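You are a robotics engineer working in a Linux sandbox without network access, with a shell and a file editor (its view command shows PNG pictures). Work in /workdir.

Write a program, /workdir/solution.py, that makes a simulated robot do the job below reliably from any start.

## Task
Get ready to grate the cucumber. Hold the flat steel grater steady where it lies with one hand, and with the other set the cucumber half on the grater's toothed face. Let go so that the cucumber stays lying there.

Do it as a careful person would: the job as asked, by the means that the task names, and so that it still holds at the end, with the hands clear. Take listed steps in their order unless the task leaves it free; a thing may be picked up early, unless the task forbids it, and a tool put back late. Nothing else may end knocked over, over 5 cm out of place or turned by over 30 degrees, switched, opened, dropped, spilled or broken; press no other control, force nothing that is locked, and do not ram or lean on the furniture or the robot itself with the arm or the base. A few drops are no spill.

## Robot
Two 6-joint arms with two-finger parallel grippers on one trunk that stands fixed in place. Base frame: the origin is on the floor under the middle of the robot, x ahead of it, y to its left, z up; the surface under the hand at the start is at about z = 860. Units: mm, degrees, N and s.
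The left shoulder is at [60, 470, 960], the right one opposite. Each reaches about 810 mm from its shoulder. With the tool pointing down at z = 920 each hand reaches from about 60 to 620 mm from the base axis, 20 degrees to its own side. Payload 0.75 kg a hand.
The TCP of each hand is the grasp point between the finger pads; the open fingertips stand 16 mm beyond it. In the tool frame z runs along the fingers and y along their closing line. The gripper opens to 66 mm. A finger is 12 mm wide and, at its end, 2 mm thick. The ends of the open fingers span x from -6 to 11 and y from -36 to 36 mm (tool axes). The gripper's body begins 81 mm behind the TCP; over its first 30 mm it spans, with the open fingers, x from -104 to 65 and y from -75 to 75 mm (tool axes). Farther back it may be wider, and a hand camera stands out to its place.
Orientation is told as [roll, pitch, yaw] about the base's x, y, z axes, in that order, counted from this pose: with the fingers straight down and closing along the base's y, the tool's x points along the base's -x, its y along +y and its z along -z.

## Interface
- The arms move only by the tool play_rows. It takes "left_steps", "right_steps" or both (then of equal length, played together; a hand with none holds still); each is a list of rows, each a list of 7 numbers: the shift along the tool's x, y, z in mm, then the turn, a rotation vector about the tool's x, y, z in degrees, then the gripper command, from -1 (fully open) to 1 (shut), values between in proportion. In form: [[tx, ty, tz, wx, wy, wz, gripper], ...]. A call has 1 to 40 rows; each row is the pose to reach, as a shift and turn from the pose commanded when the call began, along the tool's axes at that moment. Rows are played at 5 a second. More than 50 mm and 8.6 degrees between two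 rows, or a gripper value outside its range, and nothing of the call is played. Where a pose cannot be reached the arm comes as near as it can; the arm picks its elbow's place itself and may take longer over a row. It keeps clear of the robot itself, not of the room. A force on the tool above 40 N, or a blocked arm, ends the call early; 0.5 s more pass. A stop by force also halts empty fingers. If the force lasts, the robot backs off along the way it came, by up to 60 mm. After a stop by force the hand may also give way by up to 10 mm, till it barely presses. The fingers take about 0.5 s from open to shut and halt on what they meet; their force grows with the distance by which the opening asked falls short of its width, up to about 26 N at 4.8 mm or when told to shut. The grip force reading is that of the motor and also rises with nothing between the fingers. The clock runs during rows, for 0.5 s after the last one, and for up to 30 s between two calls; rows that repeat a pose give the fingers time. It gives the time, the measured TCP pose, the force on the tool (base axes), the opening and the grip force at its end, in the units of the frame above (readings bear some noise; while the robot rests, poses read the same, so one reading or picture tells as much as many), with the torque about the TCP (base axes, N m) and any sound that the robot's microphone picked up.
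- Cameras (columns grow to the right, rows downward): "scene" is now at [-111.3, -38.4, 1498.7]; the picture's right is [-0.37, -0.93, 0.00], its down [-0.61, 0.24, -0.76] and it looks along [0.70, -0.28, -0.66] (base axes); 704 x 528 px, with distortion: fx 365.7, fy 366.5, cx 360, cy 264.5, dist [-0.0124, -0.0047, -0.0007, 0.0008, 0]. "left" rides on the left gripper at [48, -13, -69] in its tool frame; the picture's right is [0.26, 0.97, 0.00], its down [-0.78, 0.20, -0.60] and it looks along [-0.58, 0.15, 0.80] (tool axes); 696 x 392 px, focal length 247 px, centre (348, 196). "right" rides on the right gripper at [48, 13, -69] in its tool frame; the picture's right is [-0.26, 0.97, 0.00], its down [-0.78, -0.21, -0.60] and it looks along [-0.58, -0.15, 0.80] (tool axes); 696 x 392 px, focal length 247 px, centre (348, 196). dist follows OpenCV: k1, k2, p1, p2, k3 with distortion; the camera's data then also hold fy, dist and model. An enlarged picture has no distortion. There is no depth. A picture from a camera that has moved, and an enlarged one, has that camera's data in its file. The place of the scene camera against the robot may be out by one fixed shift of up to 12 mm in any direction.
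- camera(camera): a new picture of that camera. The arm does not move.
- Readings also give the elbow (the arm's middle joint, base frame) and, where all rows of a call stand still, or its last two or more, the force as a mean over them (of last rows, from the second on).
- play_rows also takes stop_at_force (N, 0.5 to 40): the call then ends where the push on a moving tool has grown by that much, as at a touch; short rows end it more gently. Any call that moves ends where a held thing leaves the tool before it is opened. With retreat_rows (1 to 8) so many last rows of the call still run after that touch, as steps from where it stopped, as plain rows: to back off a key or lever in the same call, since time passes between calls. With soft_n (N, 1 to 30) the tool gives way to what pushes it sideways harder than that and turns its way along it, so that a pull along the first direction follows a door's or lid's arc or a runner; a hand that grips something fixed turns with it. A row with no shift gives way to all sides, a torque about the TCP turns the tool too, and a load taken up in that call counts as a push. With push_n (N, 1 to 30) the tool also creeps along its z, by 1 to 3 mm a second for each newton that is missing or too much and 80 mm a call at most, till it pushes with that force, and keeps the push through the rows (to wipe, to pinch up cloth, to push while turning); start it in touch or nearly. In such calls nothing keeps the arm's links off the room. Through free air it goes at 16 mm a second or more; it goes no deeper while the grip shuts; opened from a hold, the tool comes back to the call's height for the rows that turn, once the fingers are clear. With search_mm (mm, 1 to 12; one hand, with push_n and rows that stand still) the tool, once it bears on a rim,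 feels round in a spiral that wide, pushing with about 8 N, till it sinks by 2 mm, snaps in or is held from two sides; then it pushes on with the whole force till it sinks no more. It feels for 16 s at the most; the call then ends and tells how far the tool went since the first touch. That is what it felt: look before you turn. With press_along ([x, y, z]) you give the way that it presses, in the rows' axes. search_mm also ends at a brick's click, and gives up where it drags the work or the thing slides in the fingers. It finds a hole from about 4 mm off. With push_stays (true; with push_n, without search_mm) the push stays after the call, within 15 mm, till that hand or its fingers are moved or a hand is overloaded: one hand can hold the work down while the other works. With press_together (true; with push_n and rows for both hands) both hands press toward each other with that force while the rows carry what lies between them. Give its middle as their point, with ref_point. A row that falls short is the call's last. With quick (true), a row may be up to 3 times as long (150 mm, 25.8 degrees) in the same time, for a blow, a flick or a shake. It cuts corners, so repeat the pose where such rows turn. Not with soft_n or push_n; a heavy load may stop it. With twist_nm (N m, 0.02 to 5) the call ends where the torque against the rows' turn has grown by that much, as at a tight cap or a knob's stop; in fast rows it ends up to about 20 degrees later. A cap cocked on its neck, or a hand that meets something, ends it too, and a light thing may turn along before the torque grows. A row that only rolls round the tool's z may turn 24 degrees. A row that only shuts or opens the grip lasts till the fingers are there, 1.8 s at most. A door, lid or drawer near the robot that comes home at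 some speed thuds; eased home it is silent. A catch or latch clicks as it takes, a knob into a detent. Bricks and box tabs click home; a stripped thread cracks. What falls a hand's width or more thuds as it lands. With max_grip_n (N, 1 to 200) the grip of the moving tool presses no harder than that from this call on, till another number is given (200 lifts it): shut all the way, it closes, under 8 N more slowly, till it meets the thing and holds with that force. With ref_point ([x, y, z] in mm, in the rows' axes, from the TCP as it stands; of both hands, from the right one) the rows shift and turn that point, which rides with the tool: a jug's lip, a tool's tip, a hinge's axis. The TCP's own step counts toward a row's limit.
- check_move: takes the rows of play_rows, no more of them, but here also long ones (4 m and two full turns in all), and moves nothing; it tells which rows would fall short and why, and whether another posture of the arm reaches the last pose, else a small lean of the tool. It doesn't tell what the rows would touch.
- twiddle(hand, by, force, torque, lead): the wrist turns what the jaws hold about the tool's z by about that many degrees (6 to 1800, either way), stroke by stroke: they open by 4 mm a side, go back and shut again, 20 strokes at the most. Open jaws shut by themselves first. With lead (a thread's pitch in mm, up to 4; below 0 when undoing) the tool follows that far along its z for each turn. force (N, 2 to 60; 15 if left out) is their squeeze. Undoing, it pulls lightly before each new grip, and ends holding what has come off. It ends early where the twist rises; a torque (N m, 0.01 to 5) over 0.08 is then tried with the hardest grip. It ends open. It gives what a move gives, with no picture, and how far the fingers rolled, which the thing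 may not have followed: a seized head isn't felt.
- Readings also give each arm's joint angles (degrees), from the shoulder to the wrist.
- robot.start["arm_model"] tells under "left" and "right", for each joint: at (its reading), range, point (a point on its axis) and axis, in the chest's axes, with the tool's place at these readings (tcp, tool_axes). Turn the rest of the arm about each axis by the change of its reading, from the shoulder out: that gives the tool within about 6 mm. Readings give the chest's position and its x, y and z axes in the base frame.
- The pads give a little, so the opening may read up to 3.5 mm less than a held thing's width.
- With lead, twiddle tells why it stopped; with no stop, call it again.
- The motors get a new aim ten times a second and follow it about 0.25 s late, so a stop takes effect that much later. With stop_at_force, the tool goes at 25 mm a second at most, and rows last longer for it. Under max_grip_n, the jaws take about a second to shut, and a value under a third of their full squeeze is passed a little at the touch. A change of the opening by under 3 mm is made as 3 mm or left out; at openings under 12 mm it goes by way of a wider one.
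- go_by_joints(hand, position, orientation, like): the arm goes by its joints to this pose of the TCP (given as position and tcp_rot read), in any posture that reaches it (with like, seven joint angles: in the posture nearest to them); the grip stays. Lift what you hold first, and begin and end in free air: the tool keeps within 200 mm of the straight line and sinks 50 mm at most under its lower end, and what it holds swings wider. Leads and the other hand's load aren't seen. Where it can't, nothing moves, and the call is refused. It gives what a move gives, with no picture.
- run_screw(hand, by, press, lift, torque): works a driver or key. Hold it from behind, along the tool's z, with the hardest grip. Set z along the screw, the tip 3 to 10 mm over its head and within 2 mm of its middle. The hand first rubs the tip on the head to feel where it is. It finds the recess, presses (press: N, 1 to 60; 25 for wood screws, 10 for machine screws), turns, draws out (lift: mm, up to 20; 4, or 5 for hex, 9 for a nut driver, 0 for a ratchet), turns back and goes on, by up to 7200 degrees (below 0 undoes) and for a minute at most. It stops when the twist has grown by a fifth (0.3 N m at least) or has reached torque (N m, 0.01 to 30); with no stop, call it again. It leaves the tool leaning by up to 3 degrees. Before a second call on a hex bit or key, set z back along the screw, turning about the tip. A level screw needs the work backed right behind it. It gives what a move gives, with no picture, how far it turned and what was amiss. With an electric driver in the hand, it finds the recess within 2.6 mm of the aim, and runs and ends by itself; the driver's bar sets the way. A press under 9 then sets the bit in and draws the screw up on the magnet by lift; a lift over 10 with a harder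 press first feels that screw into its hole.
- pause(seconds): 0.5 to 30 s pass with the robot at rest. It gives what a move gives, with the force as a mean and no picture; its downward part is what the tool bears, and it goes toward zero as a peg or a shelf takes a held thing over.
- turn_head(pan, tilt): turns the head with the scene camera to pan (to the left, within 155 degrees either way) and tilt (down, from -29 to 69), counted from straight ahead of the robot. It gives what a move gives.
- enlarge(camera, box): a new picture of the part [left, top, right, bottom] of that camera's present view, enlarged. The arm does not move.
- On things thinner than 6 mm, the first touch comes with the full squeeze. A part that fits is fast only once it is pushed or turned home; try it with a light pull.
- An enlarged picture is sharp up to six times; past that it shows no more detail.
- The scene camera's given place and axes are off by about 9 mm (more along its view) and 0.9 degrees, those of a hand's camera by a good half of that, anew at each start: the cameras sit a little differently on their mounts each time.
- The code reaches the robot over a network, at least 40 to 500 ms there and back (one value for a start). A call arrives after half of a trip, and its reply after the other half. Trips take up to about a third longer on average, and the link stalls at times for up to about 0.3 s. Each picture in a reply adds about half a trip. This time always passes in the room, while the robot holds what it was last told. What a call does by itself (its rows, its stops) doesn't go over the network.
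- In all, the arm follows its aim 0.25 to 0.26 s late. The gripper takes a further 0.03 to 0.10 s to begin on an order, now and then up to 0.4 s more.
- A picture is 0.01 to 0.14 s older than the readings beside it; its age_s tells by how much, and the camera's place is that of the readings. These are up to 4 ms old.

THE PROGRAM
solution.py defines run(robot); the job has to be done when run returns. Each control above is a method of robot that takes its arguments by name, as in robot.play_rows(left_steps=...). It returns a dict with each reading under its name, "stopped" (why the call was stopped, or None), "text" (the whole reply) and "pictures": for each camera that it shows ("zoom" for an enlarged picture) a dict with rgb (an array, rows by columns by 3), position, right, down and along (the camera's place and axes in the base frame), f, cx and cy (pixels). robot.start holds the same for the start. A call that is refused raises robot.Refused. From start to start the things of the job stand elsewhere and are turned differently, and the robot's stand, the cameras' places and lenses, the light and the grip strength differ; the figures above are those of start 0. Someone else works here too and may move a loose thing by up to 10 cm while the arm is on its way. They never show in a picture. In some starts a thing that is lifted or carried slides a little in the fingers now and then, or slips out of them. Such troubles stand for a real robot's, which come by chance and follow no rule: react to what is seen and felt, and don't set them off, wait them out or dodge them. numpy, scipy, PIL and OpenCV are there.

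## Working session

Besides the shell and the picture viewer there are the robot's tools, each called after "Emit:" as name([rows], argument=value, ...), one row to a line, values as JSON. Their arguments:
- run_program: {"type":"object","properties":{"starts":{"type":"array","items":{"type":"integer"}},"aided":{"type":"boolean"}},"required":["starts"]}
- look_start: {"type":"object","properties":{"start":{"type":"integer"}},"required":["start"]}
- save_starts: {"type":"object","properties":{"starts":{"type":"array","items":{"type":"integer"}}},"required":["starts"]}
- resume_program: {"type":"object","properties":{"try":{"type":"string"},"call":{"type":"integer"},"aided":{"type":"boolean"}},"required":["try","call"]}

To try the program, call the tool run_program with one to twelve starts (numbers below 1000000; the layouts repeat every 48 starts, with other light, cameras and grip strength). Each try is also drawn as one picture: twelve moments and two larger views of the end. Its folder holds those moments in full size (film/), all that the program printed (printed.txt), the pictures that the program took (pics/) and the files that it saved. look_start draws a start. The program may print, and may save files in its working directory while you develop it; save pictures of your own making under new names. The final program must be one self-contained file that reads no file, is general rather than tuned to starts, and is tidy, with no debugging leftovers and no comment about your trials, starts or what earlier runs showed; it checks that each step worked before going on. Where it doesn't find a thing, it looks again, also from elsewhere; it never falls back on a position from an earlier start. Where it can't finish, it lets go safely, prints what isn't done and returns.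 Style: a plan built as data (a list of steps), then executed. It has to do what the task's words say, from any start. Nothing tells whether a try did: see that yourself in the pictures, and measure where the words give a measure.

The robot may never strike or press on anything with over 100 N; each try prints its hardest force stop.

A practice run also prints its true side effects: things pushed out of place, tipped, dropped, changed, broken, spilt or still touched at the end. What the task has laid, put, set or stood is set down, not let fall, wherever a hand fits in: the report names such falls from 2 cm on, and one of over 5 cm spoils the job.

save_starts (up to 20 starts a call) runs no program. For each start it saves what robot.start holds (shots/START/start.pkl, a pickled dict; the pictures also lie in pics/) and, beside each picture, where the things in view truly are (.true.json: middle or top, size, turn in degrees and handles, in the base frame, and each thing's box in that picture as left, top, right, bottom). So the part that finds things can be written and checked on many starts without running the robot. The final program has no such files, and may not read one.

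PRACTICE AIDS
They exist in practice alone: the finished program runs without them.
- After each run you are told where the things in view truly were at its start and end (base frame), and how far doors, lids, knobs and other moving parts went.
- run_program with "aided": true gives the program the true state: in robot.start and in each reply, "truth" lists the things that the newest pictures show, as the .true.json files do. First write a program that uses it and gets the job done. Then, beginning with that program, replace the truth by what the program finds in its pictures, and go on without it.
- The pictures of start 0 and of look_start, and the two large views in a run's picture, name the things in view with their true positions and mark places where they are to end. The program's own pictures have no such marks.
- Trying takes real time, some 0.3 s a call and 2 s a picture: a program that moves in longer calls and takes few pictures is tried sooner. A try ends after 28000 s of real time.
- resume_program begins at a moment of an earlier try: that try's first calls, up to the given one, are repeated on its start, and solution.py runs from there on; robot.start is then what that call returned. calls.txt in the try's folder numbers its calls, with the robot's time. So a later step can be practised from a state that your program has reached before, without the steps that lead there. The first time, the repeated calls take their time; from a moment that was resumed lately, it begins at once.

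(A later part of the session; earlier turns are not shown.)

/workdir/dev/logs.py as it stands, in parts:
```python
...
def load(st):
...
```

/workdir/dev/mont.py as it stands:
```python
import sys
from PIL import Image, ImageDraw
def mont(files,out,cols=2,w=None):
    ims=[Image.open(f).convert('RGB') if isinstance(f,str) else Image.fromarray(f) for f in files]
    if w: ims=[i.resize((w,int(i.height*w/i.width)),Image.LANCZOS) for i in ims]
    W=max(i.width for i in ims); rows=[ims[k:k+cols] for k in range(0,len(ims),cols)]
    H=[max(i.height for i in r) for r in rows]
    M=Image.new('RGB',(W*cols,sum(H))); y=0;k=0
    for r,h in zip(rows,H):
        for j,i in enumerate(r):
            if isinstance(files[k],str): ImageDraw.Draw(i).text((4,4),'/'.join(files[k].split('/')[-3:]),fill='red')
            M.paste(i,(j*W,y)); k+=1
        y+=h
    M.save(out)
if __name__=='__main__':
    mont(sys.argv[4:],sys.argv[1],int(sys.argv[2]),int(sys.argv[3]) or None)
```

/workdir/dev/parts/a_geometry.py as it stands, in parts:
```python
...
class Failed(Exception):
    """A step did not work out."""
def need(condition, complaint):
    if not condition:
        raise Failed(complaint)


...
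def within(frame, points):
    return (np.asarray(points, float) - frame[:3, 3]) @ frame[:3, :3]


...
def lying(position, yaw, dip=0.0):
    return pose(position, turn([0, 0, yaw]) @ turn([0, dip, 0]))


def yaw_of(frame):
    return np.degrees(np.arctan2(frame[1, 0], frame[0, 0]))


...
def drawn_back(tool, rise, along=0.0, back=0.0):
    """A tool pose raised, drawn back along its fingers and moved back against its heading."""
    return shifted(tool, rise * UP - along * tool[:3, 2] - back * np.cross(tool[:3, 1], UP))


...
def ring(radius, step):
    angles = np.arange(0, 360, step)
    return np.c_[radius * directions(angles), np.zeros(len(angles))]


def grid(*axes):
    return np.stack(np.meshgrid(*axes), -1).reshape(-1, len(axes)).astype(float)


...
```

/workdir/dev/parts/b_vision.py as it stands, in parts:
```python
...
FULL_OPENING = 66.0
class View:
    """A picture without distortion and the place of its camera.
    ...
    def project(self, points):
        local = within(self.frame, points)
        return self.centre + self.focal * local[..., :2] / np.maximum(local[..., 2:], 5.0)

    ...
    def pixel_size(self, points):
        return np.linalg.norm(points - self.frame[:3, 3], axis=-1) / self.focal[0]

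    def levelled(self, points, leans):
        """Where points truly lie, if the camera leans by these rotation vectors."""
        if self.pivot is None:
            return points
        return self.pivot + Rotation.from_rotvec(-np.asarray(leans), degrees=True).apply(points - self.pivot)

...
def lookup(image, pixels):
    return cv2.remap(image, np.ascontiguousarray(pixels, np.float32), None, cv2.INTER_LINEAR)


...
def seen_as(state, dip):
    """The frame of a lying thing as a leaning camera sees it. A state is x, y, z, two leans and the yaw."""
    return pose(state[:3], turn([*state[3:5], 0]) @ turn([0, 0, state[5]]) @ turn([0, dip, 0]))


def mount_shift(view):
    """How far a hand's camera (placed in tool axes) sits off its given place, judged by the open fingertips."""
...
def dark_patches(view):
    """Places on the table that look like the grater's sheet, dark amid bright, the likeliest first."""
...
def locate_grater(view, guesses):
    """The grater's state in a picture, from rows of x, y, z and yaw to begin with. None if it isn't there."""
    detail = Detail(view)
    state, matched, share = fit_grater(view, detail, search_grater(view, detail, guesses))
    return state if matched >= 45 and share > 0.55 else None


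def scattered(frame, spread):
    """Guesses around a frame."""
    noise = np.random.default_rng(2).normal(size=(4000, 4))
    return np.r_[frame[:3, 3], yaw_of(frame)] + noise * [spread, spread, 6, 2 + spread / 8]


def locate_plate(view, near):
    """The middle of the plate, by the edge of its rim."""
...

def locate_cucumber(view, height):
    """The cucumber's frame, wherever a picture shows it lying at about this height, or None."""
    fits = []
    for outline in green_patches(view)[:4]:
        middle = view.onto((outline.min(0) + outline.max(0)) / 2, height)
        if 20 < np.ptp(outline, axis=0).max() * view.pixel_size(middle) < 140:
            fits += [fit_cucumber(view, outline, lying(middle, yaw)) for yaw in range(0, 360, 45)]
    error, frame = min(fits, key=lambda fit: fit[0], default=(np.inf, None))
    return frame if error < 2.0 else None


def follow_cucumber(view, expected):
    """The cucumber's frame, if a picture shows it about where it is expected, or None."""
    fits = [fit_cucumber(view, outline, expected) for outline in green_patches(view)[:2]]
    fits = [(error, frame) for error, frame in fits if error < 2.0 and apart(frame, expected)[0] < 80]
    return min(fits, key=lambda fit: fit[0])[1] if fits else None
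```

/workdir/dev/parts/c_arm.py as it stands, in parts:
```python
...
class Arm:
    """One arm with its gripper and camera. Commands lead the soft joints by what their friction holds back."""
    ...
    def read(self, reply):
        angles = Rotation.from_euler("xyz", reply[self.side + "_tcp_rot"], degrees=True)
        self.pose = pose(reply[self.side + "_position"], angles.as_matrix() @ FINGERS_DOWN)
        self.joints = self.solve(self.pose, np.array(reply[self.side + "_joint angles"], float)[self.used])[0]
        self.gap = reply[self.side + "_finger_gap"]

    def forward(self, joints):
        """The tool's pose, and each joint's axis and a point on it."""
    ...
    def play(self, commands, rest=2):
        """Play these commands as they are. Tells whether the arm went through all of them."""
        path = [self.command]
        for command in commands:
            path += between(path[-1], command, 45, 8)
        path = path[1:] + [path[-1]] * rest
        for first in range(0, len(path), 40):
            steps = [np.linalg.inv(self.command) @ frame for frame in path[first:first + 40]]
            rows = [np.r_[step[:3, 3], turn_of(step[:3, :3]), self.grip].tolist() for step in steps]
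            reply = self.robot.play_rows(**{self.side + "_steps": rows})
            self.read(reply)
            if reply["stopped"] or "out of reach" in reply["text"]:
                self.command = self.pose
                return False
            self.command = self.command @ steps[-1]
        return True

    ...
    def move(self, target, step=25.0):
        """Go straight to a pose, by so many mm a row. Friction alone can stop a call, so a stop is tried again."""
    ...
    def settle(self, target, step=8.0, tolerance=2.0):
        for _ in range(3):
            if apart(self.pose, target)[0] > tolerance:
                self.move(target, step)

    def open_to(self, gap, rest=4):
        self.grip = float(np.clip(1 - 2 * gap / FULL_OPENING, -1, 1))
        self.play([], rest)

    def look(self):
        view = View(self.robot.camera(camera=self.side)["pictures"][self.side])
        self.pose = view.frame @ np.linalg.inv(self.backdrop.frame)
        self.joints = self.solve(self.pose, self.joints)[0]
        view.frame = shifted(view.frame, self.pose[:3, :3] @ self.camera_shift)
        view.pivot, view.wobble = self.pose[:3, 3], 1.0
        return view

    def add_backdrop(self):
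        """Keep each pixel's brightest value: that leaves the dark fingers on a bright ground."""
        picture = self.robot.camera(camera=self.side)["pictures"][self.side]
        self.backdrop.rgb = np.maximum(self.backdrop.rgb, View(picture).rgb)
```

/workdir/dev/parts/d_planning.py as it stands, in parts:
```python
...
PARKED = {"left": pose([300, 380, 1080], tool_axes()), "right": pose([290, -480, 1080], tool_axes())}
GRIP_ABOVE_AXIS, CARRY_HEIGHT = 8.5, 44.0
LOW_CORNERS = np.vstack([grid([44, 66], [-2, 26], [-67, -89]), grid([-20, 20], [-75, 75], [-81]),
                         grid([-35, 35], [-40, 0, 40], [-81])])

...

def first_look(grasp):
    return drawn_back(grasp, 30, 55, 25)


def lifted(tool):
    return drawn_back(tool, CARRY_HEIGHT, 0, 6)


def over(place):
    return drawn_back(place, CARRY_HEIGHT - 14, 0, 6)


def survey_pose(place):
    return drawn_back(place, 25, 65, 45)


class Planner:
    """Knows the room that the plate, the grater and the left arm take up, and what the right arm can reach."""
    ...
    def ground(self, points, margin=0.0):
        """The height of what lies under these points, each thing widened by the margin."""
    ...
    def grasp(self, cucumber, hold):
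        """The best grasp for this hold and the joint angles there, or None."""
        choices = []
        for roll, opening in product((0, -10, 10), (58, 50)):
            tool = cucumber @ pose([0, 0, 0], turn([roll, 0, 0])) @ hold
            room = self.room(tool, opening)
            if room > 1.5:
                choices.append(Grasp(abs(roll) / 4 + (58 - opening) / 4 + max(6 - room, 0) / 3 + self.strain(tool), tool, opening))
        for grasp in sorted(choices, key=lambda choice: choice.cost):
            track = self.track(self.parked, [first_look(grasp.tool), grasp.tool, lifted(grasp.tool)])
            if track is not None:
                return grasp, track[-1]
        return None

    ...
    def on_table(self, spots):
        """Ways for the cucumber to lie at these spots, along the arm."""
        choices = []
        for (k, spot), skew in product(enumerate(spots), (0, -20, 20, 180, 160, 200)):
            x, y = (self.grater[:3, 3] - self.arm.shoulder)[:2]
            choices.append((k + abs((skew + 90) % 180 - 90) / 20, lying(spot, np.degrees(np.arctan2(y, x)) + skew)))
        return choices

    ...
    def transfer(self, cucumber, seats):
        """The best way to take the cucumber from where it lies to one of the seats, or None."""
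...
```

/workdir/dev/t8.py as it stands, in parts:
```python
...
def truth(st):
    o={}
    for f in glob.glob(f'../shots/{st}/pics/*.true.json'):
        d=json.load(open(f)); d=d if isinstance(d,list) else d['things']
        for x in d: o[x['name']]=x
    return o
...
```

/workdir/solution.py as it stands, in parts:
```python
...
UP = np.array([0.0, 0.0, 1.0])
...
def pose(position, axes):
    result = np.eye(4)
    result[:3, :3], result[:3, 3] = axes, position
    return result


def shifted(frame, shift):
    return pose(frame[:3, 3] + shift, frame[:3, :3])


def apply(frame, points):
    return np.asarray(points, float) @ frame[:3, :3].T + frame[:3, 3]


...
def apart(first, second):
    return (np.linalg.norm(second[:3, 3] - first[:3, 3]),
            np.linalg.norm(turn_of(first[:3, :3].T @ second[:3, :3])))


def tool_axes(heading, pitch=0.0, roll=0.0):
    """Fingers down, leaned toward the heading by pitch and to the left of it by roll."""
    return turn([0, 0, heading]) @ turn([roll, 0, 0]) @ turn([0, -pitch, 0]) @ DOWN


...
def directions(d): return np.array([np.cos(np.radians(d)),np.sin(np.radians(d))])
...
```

```bash
cd /workdir/dev/parts; cat > e_job.py <<'E'
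# ---------------------------------------------------------------- the steps of the job

HEAD_POSES = [(-5, 47), (-25, 52), (12, 42)]
LOOKOUTS = {"left": [(380, 200, -20), (330, 60, -30)], "right": [(370, -130, 50), (330, -280, 20), (400, -380, 0)]}
BARE_SPOTS = [(390, 330), (290, 400), (420, 260), (350, 480), (440, 400)]
HANDLE_GRIP = pose([-98, 0, 4], tool_axes(0, 35 + GRATER_DIP))


class Job:
    def __init__(self, robot):
        self.robot = robot
        self.left, self.right = Arm(robot, "left"), Arm(robot, "right")
        self.scene_shift = np.zeros(3)
        self.grater = self.plate = self.cucumber = self.scene = self.transfer = None
        self.sighted = self.taken_from = self.measured_for = None

    # Looking and getting about

    def views(self, arm):
        """Pictures of the table: from the head, from the head turned, and then from this arm's camera."""
        for pan, tilt in HEAD_POSES:
            self.robot.turn_head(pan=pan, tilt=tilt)
            self.scene = View(self.robot.camera(camera="scene")["pictures"]["scene"])
            self.scene.frame = shifted(self.scene.frame, self.scene_shift)
            yield self.scene
        for x, y, heading in LOOKOUTS[arm.side]:
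            arm.move(pose([x, y, 1040], tool_axes(heading)))
            yield arm.look()

    def closer(self, view, spot, radius):
        """An enlarged picture around a spot if the view is the head's, else the view itself."""
        if view is not self.scene:
            return view
        half = np.array([1.0, 0.75]) * radius / view.pixel_size(spot)
        middle = np.clip(view.project(spot), half + 1, view.size - half - 1)
        box = [int(edge) for edge in (*(middle - half), *(middle + half))]
        close = View(self.robot.enlarge(camera="scene", box=box)["pictures"]["zoom"])
        close.frame = shifted(close.frame, self.scene_shift)
        return close

    def park(self, arm):
        if arm.pose[2, 3] < TABLE + 90:
            arm.move(drawn_back(arm.pose, 30, 25), 8)
            arm.move(drawn_back(arm.pose, 30, 35))
        if apart(arm.pose, PARKED[arm.side])[0] > 30:
            arm.move(PARKED[arm.side], 35)

    def approach(self, arm, grasp, stages, sight, leeway):
        """Come down to a grasp by stages, aiming anew at each with what sight makes of a picture."""
        for k, stage in enumerate(stages):
            arm.move(drawn_back(grasp, *stage), 8 if k else 30)
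            seen = sight(grasp)
            distance, angle = apart(seen, grasp)
            need(distance < (15 if k else leeway) and angle < 16, "the thing to take has been moved")
            grasp = seen
        for _ in range(4):
            arm.move(grasp, 6)
            seen = sight(grasp)
            need(apart(seen, grasp)[0] < 12, "the thing to take has been moved")
            grasp = seen
            if np.all(np.abs(within(arm.pose, grasp[:3, 3])) < [4, 3, 4]):
                break
        need(apart(arm.pose, grasp)[0] < 8, "the fingers don't get to their place")
        return grasp

    def planner(self):
        return Planner(self.right, self.left, self.plate, self.grater)

    def move_all_by(self, shift):
        """Bring what the head has seen into line with what a hand has seen."""
        self.scene_shift = self.scene_shift + shift
        self.plate, self.grater = self.plate + shift, shifted(self.grater, shift)
        if self.cucumber is not None:
            self.cucumber = shifted(self.cucumber, shift)

    # The grater

    def calibrate_cameras(self):
        for arm, side in ((self.left, 1), (self.right, -1)):
            arm.open_to(FULL_OPENING, 1)
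            for k, (x, y) in enumerate(BARE_SPOTS):
                if arm.camera_shift is None:
                    arm.move(pose([x, side * y, 1080], tool_axes()), 35)
                    arm.add_backdrop()
                    arm.camera_shift = mount_shift(arm.backdrop) if k else None
            need(arm.camera_shift is not None, f"the {arm.side} camera doesn't make out its fingertips")

    def find_grater(self):
        self.clear_hands()
        for view in self.views(self.left):
            for spot in dark_patches(view):
                along, across, yaw = grid(np.arange(35, 96, 10), [-10, 0, 10], np.arange(-180, 180, 6)).T
                middles = spot[:2] - along[:, None] * directions(yaw) - across[:, None] * directions(yaw + 90)
                close = self.closer(view, spot, 220)
                state = locate_grater(close, np.c_[middles, np.full(len(yaw), GRATER_HEIGHT), yaw])
                if state is not None:
                    self.grater = lying(state[:3], state[5], GRATER_DIP)
                    self.plate = locate_plate(close, state[:3])
                    self.measured_for = None
                    return
        raise Failed("the grater isn't in sight")

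    def hold_grater(self):
        arm = self.left

        def sight(grasp):
            view, expected = arm.look(), grasp @ np.linalg.inv(HANDLE_GRIP)
            state = locate_grater(view, scattered(shifted(expected, UP * (GRATER_HEIGHT - expected[2, 3])), 20))
            need(state is not None, "the grater isn't where it was")
            seen = seen_as(state, GRATER_DIP) @ HANDLE_GRIP
            return pose(view.levelled(seen[:3, 3], [*state[3:5], 0]), seen[:3, :3])

        first_aim = self.grater @ HANDLE_GRIP
        grasp = self.approach(arm, first_aim, [(85, 0, 45), (45, 0, 15), (20, 0, 3)], sight, 70)
        self.move_all_by((grasp - first_aim)[:3, 3] * [1, 1, 0])
        arm.relax()
        arm.open_to(HANDLE_WIDTH + 10, 2)
        arm.open_to(0)
        self.check_grater_held()

    def check_grater_held(self):
        need(abs(self.left.gap - HANDLE_WIDTH + 1.5) < 4.5, "the left hand doesn't hold the grater's handle")

    def measure_face(self):
        """See the face from where the right hand will come, as that arm reads its own place."""
        if self.measured_for is not None and apart(self.measured_for, self.transfer.place)[1] < 15:
            return
        self.right.open_to(FULL_OPENING, 1)
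        for rise, back in ((0, 0), (25, 15), (10, 45)):
            self.right.move(drawn_back(survey_pose(self.transfer.place), rise, 0, back), 30)
            view = self.right.look()
            state = locate_grater(view, scattered(self.grater, 14))
            if state is not None:
                lean = [*state[3:5], state[5] - yaw_of(self.grater)]
                middle = view.levelled(apply(seen_as(state, GRATER_DIP), FACE_MIDDLE), lean)
                shift = middle - apply(self.grater, FACE_MIDDLE)
                if np.linalg.norm(shift) < 35 and np.abs(lean).max() < 12:
                    self.move_all_by(shift * [1, 1, 0])
                    self.grater = shifted(self.grater, shift * UP)
                    self.measured_for = self.transfer.place
                    return
        raise Failed("the right hand doesn't make out the grater's face")

    def release_grater(self):
        if self.left.grip > -1:
            self.left.open_to(HANDLE_WIDTH + 6)
            self.left.open_to(FULL_OPENING)
        self.park(self.left)

    # The cucumber

    def find_cucumber(self):
        self.clear_right_hand()
        for view in self.views(self.right):
            found = locate_cucumber(view, TABLE + CUCUMBER_RADIUS, 4.5)
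            if found is not None:
                height = self.planner().ground(found[None, :3, 3])[0] + CUCUMBER_RADIUS
                found = locate_cucumber(self.closer(view, found[:3, 3], 110), height, 2.0)
            if found is not None:
                unmoved = self.sighted is not None and apart(found, self.cucumber)[0] < 8
                self.cucumber = found
                if unmoved:
                    self.cucumber = shifted(found, (self.sighted - found)[:3, 3] * [1, 1, 0])
                self.sighted = None
                return
        raise Failed("the cucumber isn't in sight")

    def choose_transfer(self):
        """Plan the way to the face. If there is none, first lay the cucumber on the table along the arm."""
        planner = self.planner()
        self.transfer = planner.transfer(self.cucumber, planner.on_face())
        if self.transfer is None:
            self.transfer = planner.transfer(self.cucumber, planner.on_table(bare_spots(self.scene, self.plate)))
            need(self.transfer is not None, "the right hand can't get at the cucumber")
            self.pick_up_cucumber()
            self.set_down_cucumber()
            self.release_cucumber()
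            self.find_cucumber()
            self.transfer = planner.transfer(self.cucumber, planner.on_face())
            need(self.transfer is not None, "the right hand can't bring the cucumber to the face")

    def pick_up_cucumber(self):
        arm, grasp = self.right, self.transfer.grasp
        relative = np.linalg.inv(self.cucumber) @ grasp.tool

        def sight(aim):
            self.sighted = follow_cucumber(arm.look(), aim @ np.linalg.inv(relative))
            need(self.sighted is not None, "the cucumber isn't where it was")
            return self.sighted @ relative

        arm.open_to(grasp.opening, 1)
        self.approach(arm, grasp.tool, [FIRST_LOOK, (22, 18, 6)], sight, 30)
        self.sighted, self.taken_from = None, arm.pose
        arm.open_to(44, 2)
        arm.open_to(0)
        self.check_cucumber_held()
        arm.move(lifted(arm.pose), 10)
        self.check_cucumber_held()

    def holds_cucumber(self):
        return self.right.grip == 1 and 28 < self.right.gap < 46

    def check_cucumber_held(self):
        need(self.holds_cucumber(), "the cucumber isn't in the right hand")

    def slide(self):
        """How far the cucumber sits off its planned place between the fingers, in its own axes."""
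        view = self.right.look()
        view.frame = self.transfer.hold @ np.linalg.inv(self.right.pose) @ view.frame
        found = follow_cucumber(view, pose([0, 0, 0]))
        need(found is not None, "the cucumber isn't seen between the fingers")
        return found[:3, 3] * [1, 0, 1]

    def set_down_cucumber(self):
        arm, hold = self.right, self.transfer.hold
        seat = self.transfer.place @ np.linalg.inv(hold)
        arm.move(over(self.transfer.place), 20)
        self.check_cucumber_held()
        place = seat @ pose(-self.slide()) @ hold
        arm.settle(over(place), tolerance=4)
        self.touch_down(place)

    def touch_down(self, place):
        """Sink by small steps till the hand no longer follows them, then take the push away."""
        arm, stalls = self.right, 0
        arm.move(shifted(place, 12 * UP), 8)
        while stalls < 2:
            self.check_cucumber_held()
            before = arm.pose[2, 3]
            need(before > place[2, 3] - 15, "the cucumber finds nothing to rest on")
            need(arm.play([shifted(arm.command, -3.5 * UP)]), "the right arm is held up")
            stalls = stalls + 1 if before - arm.pose[2, 3] < 1.3 else 0
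        self.check_cucumber_held()
        need(arm.pose[2, 3] < place[2, 3] + 15, "the cucumber rests too high")
        arm.relax()

    def release_cucumber(self):
        """Open little by little, so that the cucumber settles instead of rolling off."""
        arm, width = self.right, self.right.gap
        for more in (5, 9, 14, 20):
            arm.open_to(width + more, 6)
        arm.move(drawn_back(arm.pose, 26, 14), 3)

    def check_cucumber_stays(self):
        self.right.move(survey_pose(self.transfer.place), 15)
        self.robot.pause(seconds=1.5)
        found = follow_cucumber(self.right.look(), self.transfer.place @ np.linalg.inv(self.transfer.hold))
        need(found is not None and on_face(self.grater, found, 6), "the cucumber hasn't stayed on the face")

    # The end

    def clear_right_hand(self):
        """Put back what the right hand holds, and take it out of the way."""
        if self.holds_cucumber():
            self.right.move(lifted(self.right.pose), 10)
            self.right.move(lifted(self.taken_from), 20)
            self.touch_down(self.taken_from)
            self.release_cucumber()
        elif self.right.grip == 1:
            self.right.move(drawn_back(self.right.pose, 20, 15), 8)
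            self.right.open_to(FULL_OPENING)
        self.park(self.right)

    def clear_hands(self):
        self.clear_right_hand()
        self.release_grater()

    def check_result(self):
        self.robot.pause(seconds=2)
        self.find_grater()
        close = self.closer(self.scene, apply(self.grater, FACE_MIDDLE), 110)
        found = locate_cucumber(close, apply(self.grater, FACE_MIDDLE)[2] + CUCUMBER_RADIUS, 2.0)
        need(found is not None and on_face(self.grater, found), "the cucumber doesn't lie on the face")


# ---------------------------------------------------------------- the plan

Step = namedtuple("Step", "name action again_from")

PLAN = [
    Step("calibrate the hand cameras", Job.calibrate_cameras, "calibrate the hand cameras"),
    Step("find the grater", Job.find_grater, "find the grater"),
    Step("hold the grater", Job.hold_grater, "find the grater"),
    Step("find the cucumber", Job.find_cucumber, "find the cucumber"),
    Step("choose how to take the cucumber", Job.choose_transfer, "find the cucumber"),
    Step("measure the face", Job.measure_face, "find the grater"),
    Step("check the hold on the grater", Job.check_grater_held, "find the grater"),
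    Step("pick up the cucumber", Job.pick_up_cucumber, "find the cucumber"),
    Step("set the cucumber on the face", Job.set_down_cucumber, "find the cucumber"),
    Step("let go of the cucumber", Job.release_cucumber, "find the cucumber"),
    Step("see that the cucumber stays", Job.check_cucumber_stays, "find the cucumber"),
    Step("let go of the grater and clear the hands", Job.clear_hands, "let go of the grater and clear the hands"),
    Step("check the result", Job.check_result, "find the grater"),
]
MOST_SETBACKS = 8


def run(robot):
    job, names = Job(robot), [step.name for step in PLAN]
    at, setbacks = 0, 0
    while at < len(PLAN) and setbacks <= MOST_SETBACKS:
        step = PLAN[at]
        try:
            step.action(job)
            at += 1
        except (Failed, robot.Refused) as trouble:
            print(f"Could not {step.name}: {trouble}.")
            at, setbacks = names.index(step.again_from), setbacks + 1
    if at == len(PLAN):
        print("The cucumber half lies on the grater's face and the hands are clear.")
        return
    for let_go in (job.clear_right_hand, job.release_grater):
        try:
            let_go()
        except (Failed, robot.Refused) as trouble:
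            print(f"Could not clear a hand: {trouble}.")
    print("Not done: " + "; ".join(names[at:]) + ".")
E
python - <<'E'
import re
def sub(f,a,b):
    s=open(f).read(); assert a in s,(f,a); open(f,'w').write(s.replace(a,b))
sub('b_vision.py','def locate_cucumber(view, height):','def locate_cucumber(view, height, tolerance):')
sub('b_vision.py','    return frame if error < 2.0 else None','    return frame if error < tolerance else None')
sub('b_vision.py','''    return min(fits, key=lambda fit: fit[0])[1] if fits else None

''','''    return min(fits, key=lambda fit: fit[0])[1] if fits else None


def on_face(grater, cucumber, allowance=0.0):
    off = within(grater, apply(cucumber, [CUCUMBER_BALANCE, 0, 0])) - FACE_MIDDLE
    return np.all(np.abs(off[:2]) < FACE_REACH + allowance)


def bare_spots(view, plate):
    """Places to the right of the plate where the cucumber could lie with nothing else around it."""
    spots = np.array([(*(plate[:2] + radius * way), TABLE + CUCUMBER_RADIUS)
                      for radius in (195, 250) for way in directions([-100, -85, -115])])
    around = np.vstack([ring(radius, 10) for radius in (15, 30, 45, 60)]) - CUCUMBER_RADIUS * UP
    grey = lookup(cv2.GaussianBlur(view.grey(), (0, 0), 0.8), view.project(spots[:, None] + around))
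    return spots[grey.min(1) > 0.75 * grey.max(1)]

''')
sub('c_arm.py','''    def open_to(self''','''    def relax(self):
        """Command the middle of the joints' play, where the arm neither creeps nor presses."""
        self.play([self.forward(self.joints + (self.leads[1] + self.leads[-1]) / 2)[0]])

    def open_to(self''')
sub('c_arm.py','''            self.read(reply)
            if reply''','''            self.read(reply)
            if reply''')
sub('d_planning.py','''def first_look(grasp):
    return drawn_back(grasp, 30, 55, 25)


''','')
sub('d_planning.py','first_look(grasp.tool)','drawn_back(grasp.tool, *FIRST_LOOK)')
sub('d_planning.py','GRIP_ABOVE_AXIS, CARRY_HEIGHT = 8.5, 44.0\n','GRIP_ABOVE_AXIS, CARRY_HEIGHT = 8.5, 44.0\nFIRST_LOOK = (30, 55, 25)\n')
sub('e_job.py','''                    self.move_all_by(shift * [1, 1, 0])
                    self.grater = shifted(self.grater, shift * UP)
''','''                    self.move_all_by(shift * [1, 1, 0])
                    self.grater = shifted(self.grater, shift * UP)
                    self.choose_transfer()
''')
E
cd ..; cat > debug.py <<'E'


# ==== development wrapper
import pickle, traceback, time
np.set_printoptions(precision=1, suppress=True, linewidth=220)
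LOG, PICS = [], []
def note(*a):
    LOG.append(' '.join(f'{x:.2f}' if isinstance(x, float) else str(x) for x in a))
def describe(T):
    return f'{T[:3,3]} h{np.degrees(np.arctan2(-T[0,1],T[1,1])):.0f} p{np.degrees(np.arccos(-T[2,2])):.0f} r{np.degrees(np.arcsin(T[2,1])):.0f}'
class Spy:
    def __init__(s, robot): s.r = robot; s.n = 0; s.truth = {}; s.clock = 0
    def __getattr__(s, k):
        a = getattr(s.r, k)
        if k in ('start', 'Refused'): return a
        def call(**kw):
            s.n += 1
            try: rep = a(**kw)
            except s.r.Refused as e: note('  REFUSED', k, e); raise
            s.clock = rep.get('clock', s.clock)
            if k == 'play_rows':
                side = 'left' if 'left_steps' in kw else 'right'
                if rep['stopped'] or 'out of reach' in rep['text'] or 'short' in rep['text'] or 'sound' in rep['text']:
                    note('  !!', s.n, side, rep['stopped'], [l for l in rep['text'].split('\n') if not l.startswith(('left_', 'right_', 'chest', 'clock', 'head'))])
                note(f'    .{s.n} t{s.clock:.1f} {side[0]} rows {len(kw[side+"_steps"])}', np.array(rep[side + '_position']), 'F', np.array(rep[side + '_force']), 'gap', rep[side + '_finger_gap'])
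            for cam, p in rep.get('pictures', {}).items():
                PICS.append((s.n, cam, p, rep.get('truth')))
            for x in rep.get('truth') or []:
                if x['name'] in ('grater', 'cucumber half', 'plate'):
                    v = (tuple(x['centre']), x['yaw'], x['tilt'])
                    if s.truth.get(x['name']) != v: note('  truth', s.n, x['name'], *v)
                    s.truth[x['name']] = v
            return rep
        return call
def wrap(owner, name, after):
    f = owner[name] if isinstance(owner, dict) else getattr(owner, name)
    def g(*a, **k):
        r = f(*a, **k); after(r, *a, **k); return r
    if isinstance(owner, dict): owner[name] = g
    else: setattr(owner, name, g)
wrap(globals(), 'fit_grater', lambda r, *a: note('  grater fit', len(PICS) - 1, r[0], int(r[1]), float(r[2])))
wrap(globals(), 'mount_shift', lambda r, *a: note('  mount', r))
wrap(globals(), 'locate_plate', lambda r, *a: note('  plate', r))
wrap(globals(), 'locate_cucumber', lambda r, *a: note('  cucumber', len(PICS) - 1, None if r is None else (r[:3, 3], round(yaw_of(r)))))
wrap(globals(), 'follow_cucumber', lambda r, v, e: note('  follow', len(PICS) - 1, None if r is None else (r[:3, 3], round(yaw_of(r)), 'vs expected', within(e, r[:3, 3]))))
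wrap(Arm, 'move', lambda r, arm, t, *a: note('   move', arm.side[0], describe(t), 'err', arm.pose[:3, 3] - t[:3, 3], 'q', arm.joints))
wrap(Planner, 'transfer', lambda r, *a: note('  transfer', None if r is None else f'{r.cost:.1f} x{r.hold[0,3]:.0f} {describe(r.grasp.tool)} {r.grasp.opening} -> {describe(r.place)}'))
def logged(step):
    def action(job):
        note(f'== {step.name} call {job.robot.n} t{job.robot.clock:.0f}')
        try: step.action(job)
        except Failed as e: note('FAILED', e); raise
    return step._replace(action=action)
PLAN[:] = map(logged, PLAN)
_run = run
def run(robot):
    try: _run(Spy(robot))
    except Exception: note(traceback.format_exc()); print(LOG[-1][-600:])
    finally:
        open('log.txt', 'w').write('\n'.join(LOG) + '\n'); pickle.dump(PICS, open('pics.pkl', 'wb'))
E
cat > build.sh <<'E'
#!/bin/bash
cd /workdir/dev; cat parts/[a-e]_*.py > ../solution.py
if [ "$1" != final ]; then cat debug.py >> ../solution.py; fi
python -m pyflakes ../solution.py 2>/dev/null; python -c "exec(open('/workdir/solution.py').read())"
E
chmod +x build.sh; ./build.sh
```

```text
(no output)
```

Emit:
run_program(starts=[0], aided=true)

```text
start 0: the program ran to its end; ended at 106 s after 72 calls; force stops 0; side effects: none; picture: runs/009_start0/film.png
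truly, at the start (base frame, mm): grater middle [466.0, 13.0, 878.0], turned -90.0 degrees; cucumber half middle [497.0, -167.0, 879.0], turned -75.0 degrees; sponge middle [630.0, 670.0, 876.0]; plate middle [500.0, 0.0, 871.0], turned -90.0 degrees; dish brush middle [580.0, 980.0, 930.0], turned -82.0 degrees; tea strainer middle [630.0, 500.0, 884.0], turned 75.0 degrees
truly, at the end (base frame, mm): grater middle [466.0, 14.0, 878.0], turned -91.0 degrees; cucumber half middle [544.0, 16.0, 892.0], turned -138.0 degrees; kitchen scale tare button middle [590.0, -609.0, 879.0], slid to -0.0 (shut 0.0, open 2.0); small glass bowl middle [640.0, 300.0, 884.0], turned -90.0 degrees; tea strainer middle [630.0, 500.0, 884.0], turned 75.0 degrees; mask brush middle [640.0, -396.0, 864.0], turned 8.0 degrees
truly, parts that move: kitchen scale tare button slides from 0 (shut) to 2 (open) mm: -0 at the start, -0 to -0 on the way, -0 at the end
The cucumber half lies on the grater's face and the hands are clear.
```

```bash
cd /workdir; grep -v '^    \.' runs/009_start0/log.txt | cut -c1-170; grep '^    \.' runs/009_start0/log.txt | sed -n '12,17p;24,45p'
```

```text
== calibrate the hand cameras call 0 t0
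  truth 1 grater (466.0, 13.0, 878.0) -90.00 5
  truth 1 cucumber half (497.0, -167.0, 879.0) -75.00 3
  truth 1 plate (500.0, 0.0, 871.0) -90.00 0
   move l [ 390.  330. 1080.] h-0 p0 r0 err [-0.7  0.5 -2. ] q [23.5 -0.  86.7 -1.  93.8 23.7]
   move l [ 290.  400. 1080.] h-0 p0 r0 err [-1.5 -3.3  1.3] q [ 18.4 -22.5 108.4  -0.7  94.   18.2]
  mount [-6.2 10.2  7.2]
   move r [ 390. -330. 1080.] h-0 p0 r0 err [-0.3  1.3  0. ] q [22.9 -0.1 86.4  0.6 93.7 22.7]
   move r [ 290. -400. 1080.] h-0 p0 r0 err [-1.4 -0.4  2.4] q [ 16.6 -22.9 108.6   0.5  93.8  16.8]
  mount [-2.3 -3.7  2.1]
== find the grater call 10 t11
   move r [ 290. -480. 1080.] h-0 p0 r0 err [-2.1  0.4  1.3] q [ -2.8 -24.8 110.2   0.5  94.4  -2.7]
  grater fit 5 [482.3  14.  878.3   0.1  -1.1  -0.4] 159 0.87
  plate [518.3   2.  880. ]
== hold the grater call 14 t14
   move l [340.   15.  975.1] h-0 p35 r0 err [  0.5   3.1 -11.3] q [ 69.9  28.1  75.2 -35.5  69.   80.2]
  grater fit 6 [454.7  23.6 862.4  -1.    4.6   2.3] 154 0.87
   move l [350.2  20.6 928.9] h2 p30 r-1 err [ 6.7  8.8 -6.5] q [ 66.4  30.6  77.6 -32.1  64.6  81.5]
  grater fit 7 [459.   25.6 864.8  -2.7   4.2   2.6] 177 0.92
   move l [362.7  23.5 904.3] h3 p31 r-3 err [ 2.6  3.  -3.1] q [ 65.4  31.6  80.3 -33.1  58.4  83.8]
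  grater fit 8 [461.   27.3 865.1  -2.4   4.1   2.7] 176 0.94
   move l [366.   24.  884.1] h3 p31 r-2 err [ 1.7  1.  -0.5] q [ 65.2  33.5  80.6 -33.9  56.6  85.6]
  grater fit 9 [462.6  28.9 865.   -2.2   3.9   2.9] 173 0.90
  truth 25 grater (466.0, 14.0, 879.0) -91.00 5
== find the cucumber call 25 t31
  cucumber 10 (array([ 500.5, -160.5,  879. ]), -73)
  cucumber 11 (array([ 497.1, -161.9,  879.3]), -75)
== choose how to take the cucumber call 28 t32
  transfer 4.2 x4 [ 498.2 -165.8  887.8] h105 p41 r0 58 -> [525.7  23.4 900.9] h55 p39 r4
== measure the face call 28 t32
   move r [478.9 -47.9 976.7] h55 p39 r4 err [-0.6 -0.5 -0. ] q [ 41.5  25.6  78.2  17.5  40.6 -21. ]
  grater fit 12 [467.    8.7 881.2  -2.8   1.    3.9] 73 0.87
  transfer 3.8 x4 [ 507.7 -175.7  887.8] h105 p41 r0 58 -> [535.2  13.5 906.5] h45 p38 r3
== check the hold on the grater call 31 t40
== pick up the cucumber call 31 t40
   move r [ 523.5 -234.7  959.3] h105 p41 r0 err [-1.4  3.1 -1.9] q [  12.6   34.3   68.6   41.7   82.6 -100.5]
  follow 13 (array([ 500.4, -173.4,  875.7]), -74, 'vs expected', array([-0.1, -6.4, -3.6]))
   move r [ 506.4 -194.4  919.7] h106 p41 r0 err [0.7 0.8 1.5] q [  17.3   35.4   73.8   43.    74.8 -102.2]
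  follow 14 (array([ 498.1, -173. ,  869.1]), -71, 'vs expected', array([-1. , -2.1, -6.6]))
  truth 37 grater (466.0, 14.0, 878.0) -91.00 5
   move r [ 499.4 -176.8  877.6] h109 p41 r0 err [-0.5  0.6  1.7] q [  19.5   39.3   75.    43.7   71.2 -106.3]
  follow 15 (array([ 498.6, -172.4,  876.8]), -73, 'vs expected', array([-0.4,  0.8,  7.8]))
  truth 39 grater (466.0, 14.0, 878.0) -91.00 4
   move r [ 499.8 -176.2  885.3] h107 p41 r0 err [-1.9  0.6 -8.3] q [  19.5   39.4   75.5   44.1   70.8 -104.7]
  follow 16 (array([ 498.3, -172.4,  876.9]), -73, 'vs expected', array([-0.1, -0.3,  0.1]))
   move r [ 499.5 -176.2  885.4] h107 p41 r0 err [-1.1  0.5 -0.8] q [  19.5   38.2   76.1   44.2   70.4 -104.5]
  follow 17 (array([ 499. , -171.8,  876.4]), -74, 'vs expected', array([-0.4,  0.8, -0.5]))
  truth 44 cucumber half (497.0, -167.0, 880.0) -75.00 4
  truth 45 cucumber half (497.0, -171.0, 917.0) -75.00 4
   move r [ 499.9 -181.6  928.8] h107 p41 r0 err [-1.3  1.7 -6.5] q [  19.1   35.7   72.9   42.5   75.7 -100.3]
== set the cucumber on the face call 45 t60
  truth 46 cucumber half (539.0, 14.0, 925.0) -137.00 10
   move r [530.9   9.3 936.5] h45 p38 r3 err [-0.1  0.4 -3.5] q [45.  44.7 53.   2.9 44.9  0.1]
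  follow 18 (array([-2. , -0.9,  0.1]), 2, 'vs expected', array([-2. , -0.9,  0.1]))
  truth 48 cucumber half (536.0, 14.0, 924.0) -137.00 10
   move r [529.5   7.9 936.5] h45 p38 r3 err [-1.   2.4 -3.7] q [44.9 44.4 53.6  3.8 44.7 -0.1]
  truth 49 cucumber half (536.0, 12.0, 927.0) -138.00 10
   move r [529.5   7.9 936.5] h45 p38 r3 err [-1.  -0.1 -1.1] q [44.9 43.6 54.6  3.3 44.2 -0. ]
  truth 50 cucumber half (541.0, 16.0, 908.0) -138.00 10
   move r [533.8  12.1 918.5] h45 p38 r3 err [-0.5 -0.3 -2.4] q [44.8 46.3 53.1  3.4 43.2 -0.2]
  truth 51 cucumber half (543.0, 17.0, 908.0) -138.00 9
  truth 52 cucumber half (545.0, 17.0, 907.0) -138.00 9
  truth 53 cucumber half (544.0, 17.0, 907.0) -138.00 9
== let go of the cucumber call 53 t71
  truth 54 cucumber half (544.0, 17.0, 892.0) -138.00 7
   move r [532.    6.9 955.4] h44 p39 r3 err [-0.8  1.3 -1.1] q [44.8 43.  52.5  2.9 46.   0. ]
== see that the cucumber stays call 58 t82
   move r [476.8 -48.  982.8] h45 p38 r3 err [-0.8  2.   6. ] q [44.8 24.  78.5  3.8 39.  -0.8]
  follow 19 (array([520.3,  -1.9, 904.4]), -138, 'vs expected', array([25.2,  0.7,  5.3]))
== let go of the grater and clear the hands call 61 t87
   move r [ 290. -480. 1080.] h-0 p0 r0 err [-2.8  0.   3.8] q [ -3.3 -25.8 110.5   0.9  93.7  -3.6]
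  truth 63 grater (466.0, 14.0, 878.0) -91.00 5
  truth 63 cucumber half (544.0, 16.0, 892.0) -138.00 7
   move l [356.   25.5 931.7] h3 p31 r-2 err [  1.    2.7 -14.4] q [ 66.4  30.9  78.1 -32.2  63.6  82. ]
   move l [339.2  27.1 977.4] h3 p31 r0 err [ 0.2 -0.3 -5.3] q [ 68.5  27.2  73.6 -30.8  72.1  78.7]
   move l [ 300.  380. 1080.] h-0 p0 r0 err [-4.  -1.3 10.2] q [ 21.2 -21.3 105.8  -0.1  93.3  20.4]
== check the result call 67 t101
  grater fit 21 [473.2  14.4 878.2   0.   -0.7  -0.8] 117 0.85
  plate [509.2   0.4 880. ]
  cucumber 22 (array([553. ,  14.9, 892.6]), -138)
    .23 t28.2 l rows 3 [368.7  25.4 883.1] F [-0.4 -1.9  3.2] gap 66.00
    .24 t29.4 l rows 2 [368.8  25.7 882.8] F [-3.   5.2  1.3] gap 40.00
    .25 t30.9 l rows 4 [369.3  25.7 883. ] F [-1.9  6.   1. ] gap 27.50
    .29 t35.6 r rows 1 [ 285.5 -480.  1080.7] F [4.7 0.2 0.6] gap 66.00
    .30 t40.0 r rows 19 [478.3 -48.4 976.7] F [-14.  -12.4  -0.4] gap 66.00
    .32 t43.4 r rows 1 [478.6 -47.7 977.3] F [-12.8 -11.7  -1.6] gap 58.00
    .44 t57.5 r rows 4 [ 498.1 -175.9  884.8] F [7.4 2.7 0.5] gap 36.90
    .45 t59.5 r rows 7 [ 498.6 -179.9  922.3] F [ -2.4   0.2 -10.3] gap 36.90
    .46 t63.1 r rows 15 [530.8   9.7 933. ] F [-20.3 -20.3  -3.5] gap 36.90
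    .48 t64.4 r rows 3 [528.5  10.3 932.8] F [21.3 21.7 -0.8] gap 36.70
    .49 t65.6 r rows 3 [528.5   7.8 935.4] F [22.8 23.4  0.3] gap 36.70
    .50 t67.2 r rows 5 [533.3  11.8 916.1] F [-18.6 -18.2  -2.3] gap 36.70
    .51 t68.4 r rows 3 [534.6  12.7 915.9] F [-11.  -9.   1.] gap 36.70
    .52 t69.6 r rows 3 [536.7  13.1 915.6] F [4.  4.6 5.7] gap 36.70
    .53 t70.8 r rows 3 [536.   12.5 915.4] F [-5.4 -6.3 -3.2] gap 36.70
    .54 t72.7 r rows 6 [536.8  13.4 917.7] F [-12.8 -10.2  -3.6] gap 41.80
    .55 t74.5 r rows 6 [537.3  14.1 918.4] F [ 9.8 10.9  2.6] gap 45.70
    .56 t76.7 r rows 6 [537.6  13.7 918.5] F [ 0.7  0.  -2.1] gap 50.80
    .57 t78.7 r rows 6 [537.9  13.4 918.5] F [ 1.8 -0.7 -1.4] gap 56.80
    .58 t82.3 r rows 15 [531.2   8.2 954.3] F [ 2.4  3.6 -7.9] gap 56.80
    .59 t84.6 r rows 8 [476.  -46.  988.8] F [16.9 16.5  2.5] gap 56.80
    .62 t90.7 r rows 16 [ 287.2 -480.  1083.8] F [ 3.2  1.2 -7.3] gap 56.80
    .63 t92.3 l rows 4 [368.8  25.3 880.4] F [ 3.4 -9.2  1.3] gap 35.50
    .64 t93.9 l rows 4 [368.9  25.5 880.3] F [0.  0.3 0.2] gap 65.50
    .65 t96.3 l rows 9 [357.   28.2 917.3] F [ 0.5  1.3 -9.2] gap 65.50
    .66 t97.8 l rows 5 [339.4  26.8 972.1] F [ 1.5 -1.  -8.2] gap 65.50
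    .67 t101.1 l rows 13 [ 296.   378.7 1090.2] F [ 1.4 -0.9 -8.2] gap 65.50
```

View /workdir/runs/009_start0/film.png

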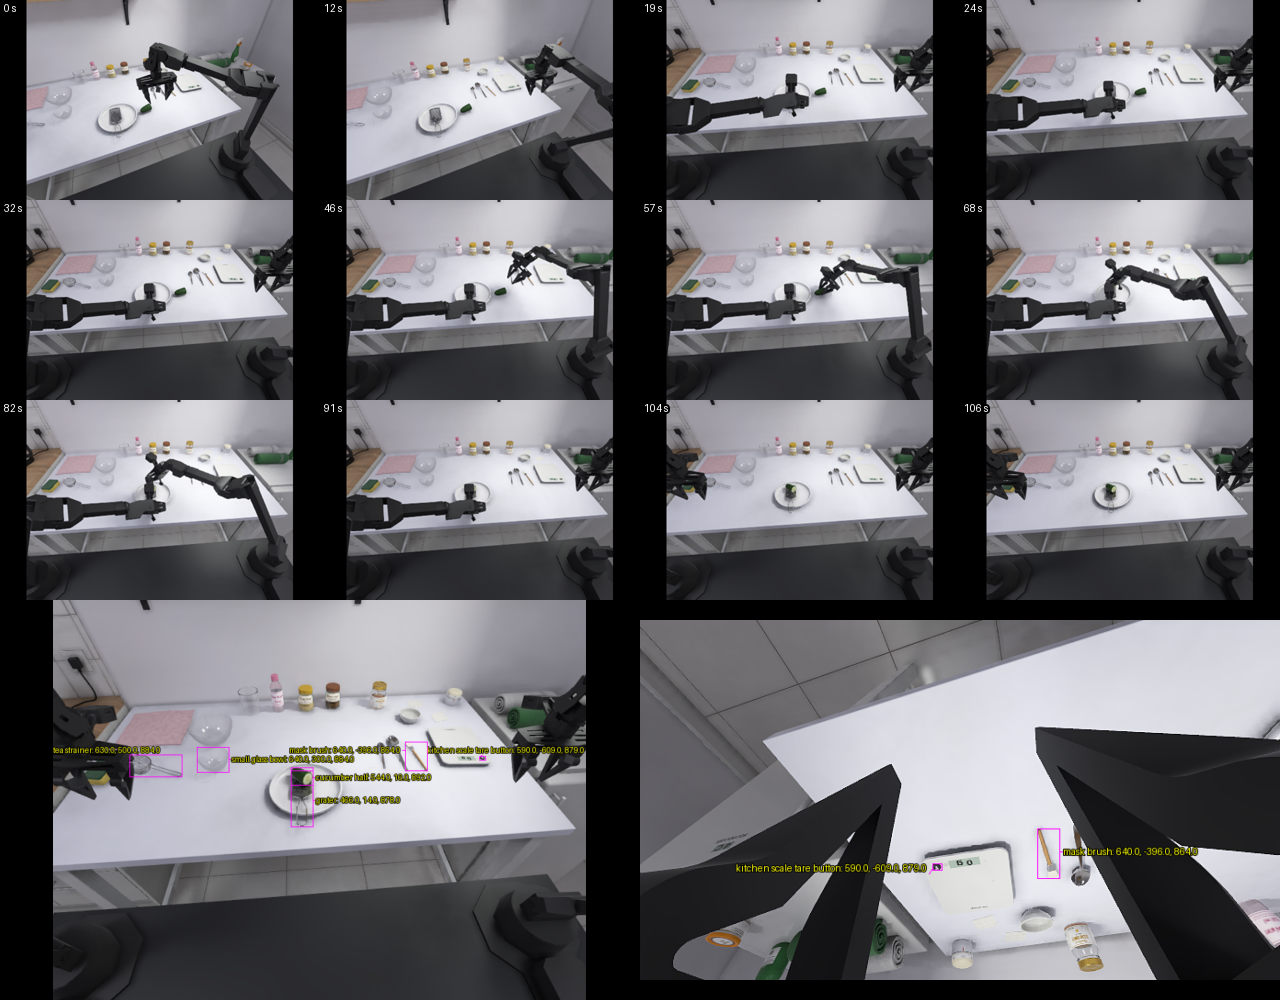

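```bash
cd /workdir; sed -n '48,55p' runs/009_start0/calls.txt | cut -c1-300; ls runs/009_start0/film; cd dev; cat > show.py <<'E'
import pickle,sys,glob
from mont import mont
def pics(run): return pickle.load(open(glob.glob(f'/workdir/runs/{run}*/pics.pkl')[0],'rb'))
if __name__=='__main__':
    ims=[]
    for a in sys.argv[3:]:
        run,idx=a.split(':'); P=pickle.load(open(f'/workdir/runs/{run}/pics.pkl','rb'))
        ims+=[P[int(i)][2]['rgb'] for i in idx.split(',')]
    mont(ims,'v.png',int(sys.argv[1]),int(sys.argv[2]))
E
python show.py 3 600 009_start0:12,13,14,15,18,19
```

```text
48 64.4 s play_rows
49 65.6 s play_rows
50 67.2 s play_rows
51 68.4 s play_rows
52 69.6 s play_rows
53 70.8 s play_rows
54 72.7 s play_rows
55 74.5 s play_rows
00_0s.png
01_12s.png
02_19s.png
03_24s.png
04_32s.png
05_46s.png
06_57s.png
07_68s.png
08_82s.png
09_91s.png
10_104s.png
11_106s.png
```

View /workdir/dev/v.png

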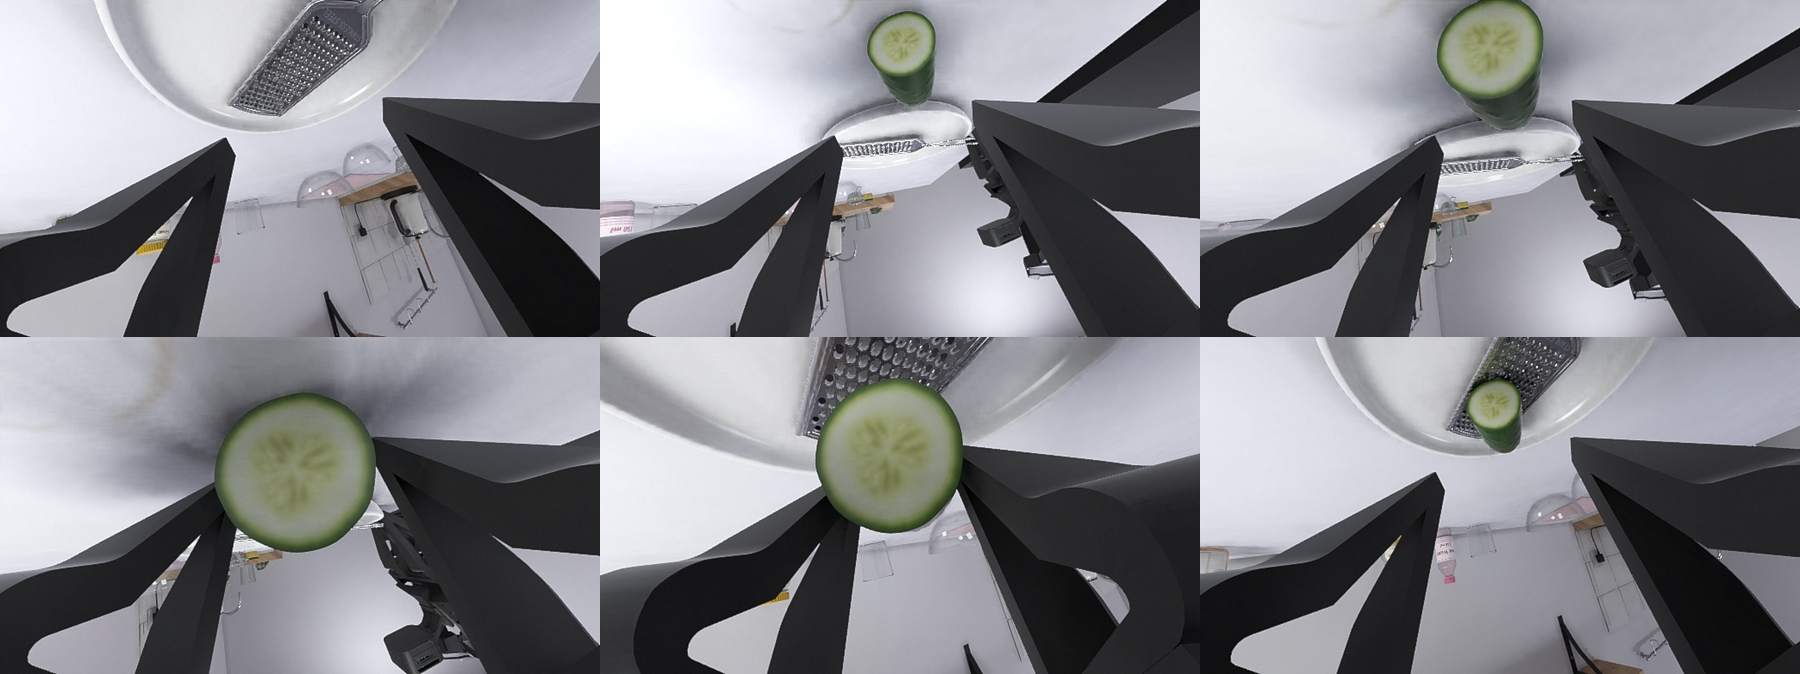

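```bash
cd /workdir/dev; cat parts/[a-d]_*.py > ../solution.py; cat >> ../solution.py <<'E'
np.set_printoptions(precision=1,suppress=True,linewidth=200)
def run(robot):
    r=robot.start
    T=pose(r['right_position'],Rotation.from_euler('xyz',r['right_tcp_rot'],degrees=True).as_matrix()@FINGERS_DOWN)
    d=T[:3,:3].T@-UP
    print(robot.check_move(right_steps=[[*(d*k),0,0,0,1] for k in (4,10,20)])['text'])
    for k in range(8):
        r=robot.play_rows(right_steps=[[*(d*3.5),0,0,0,1]]*3)
        print(r['right_position'],r['right_joint angles'],r['right_force'],r['left_position'][2],[x['centre'] for x in r['truth'] if x['name'][:3]=='cuc'])
    print(r['text'][:900])
E
```

```text
(no output)
```

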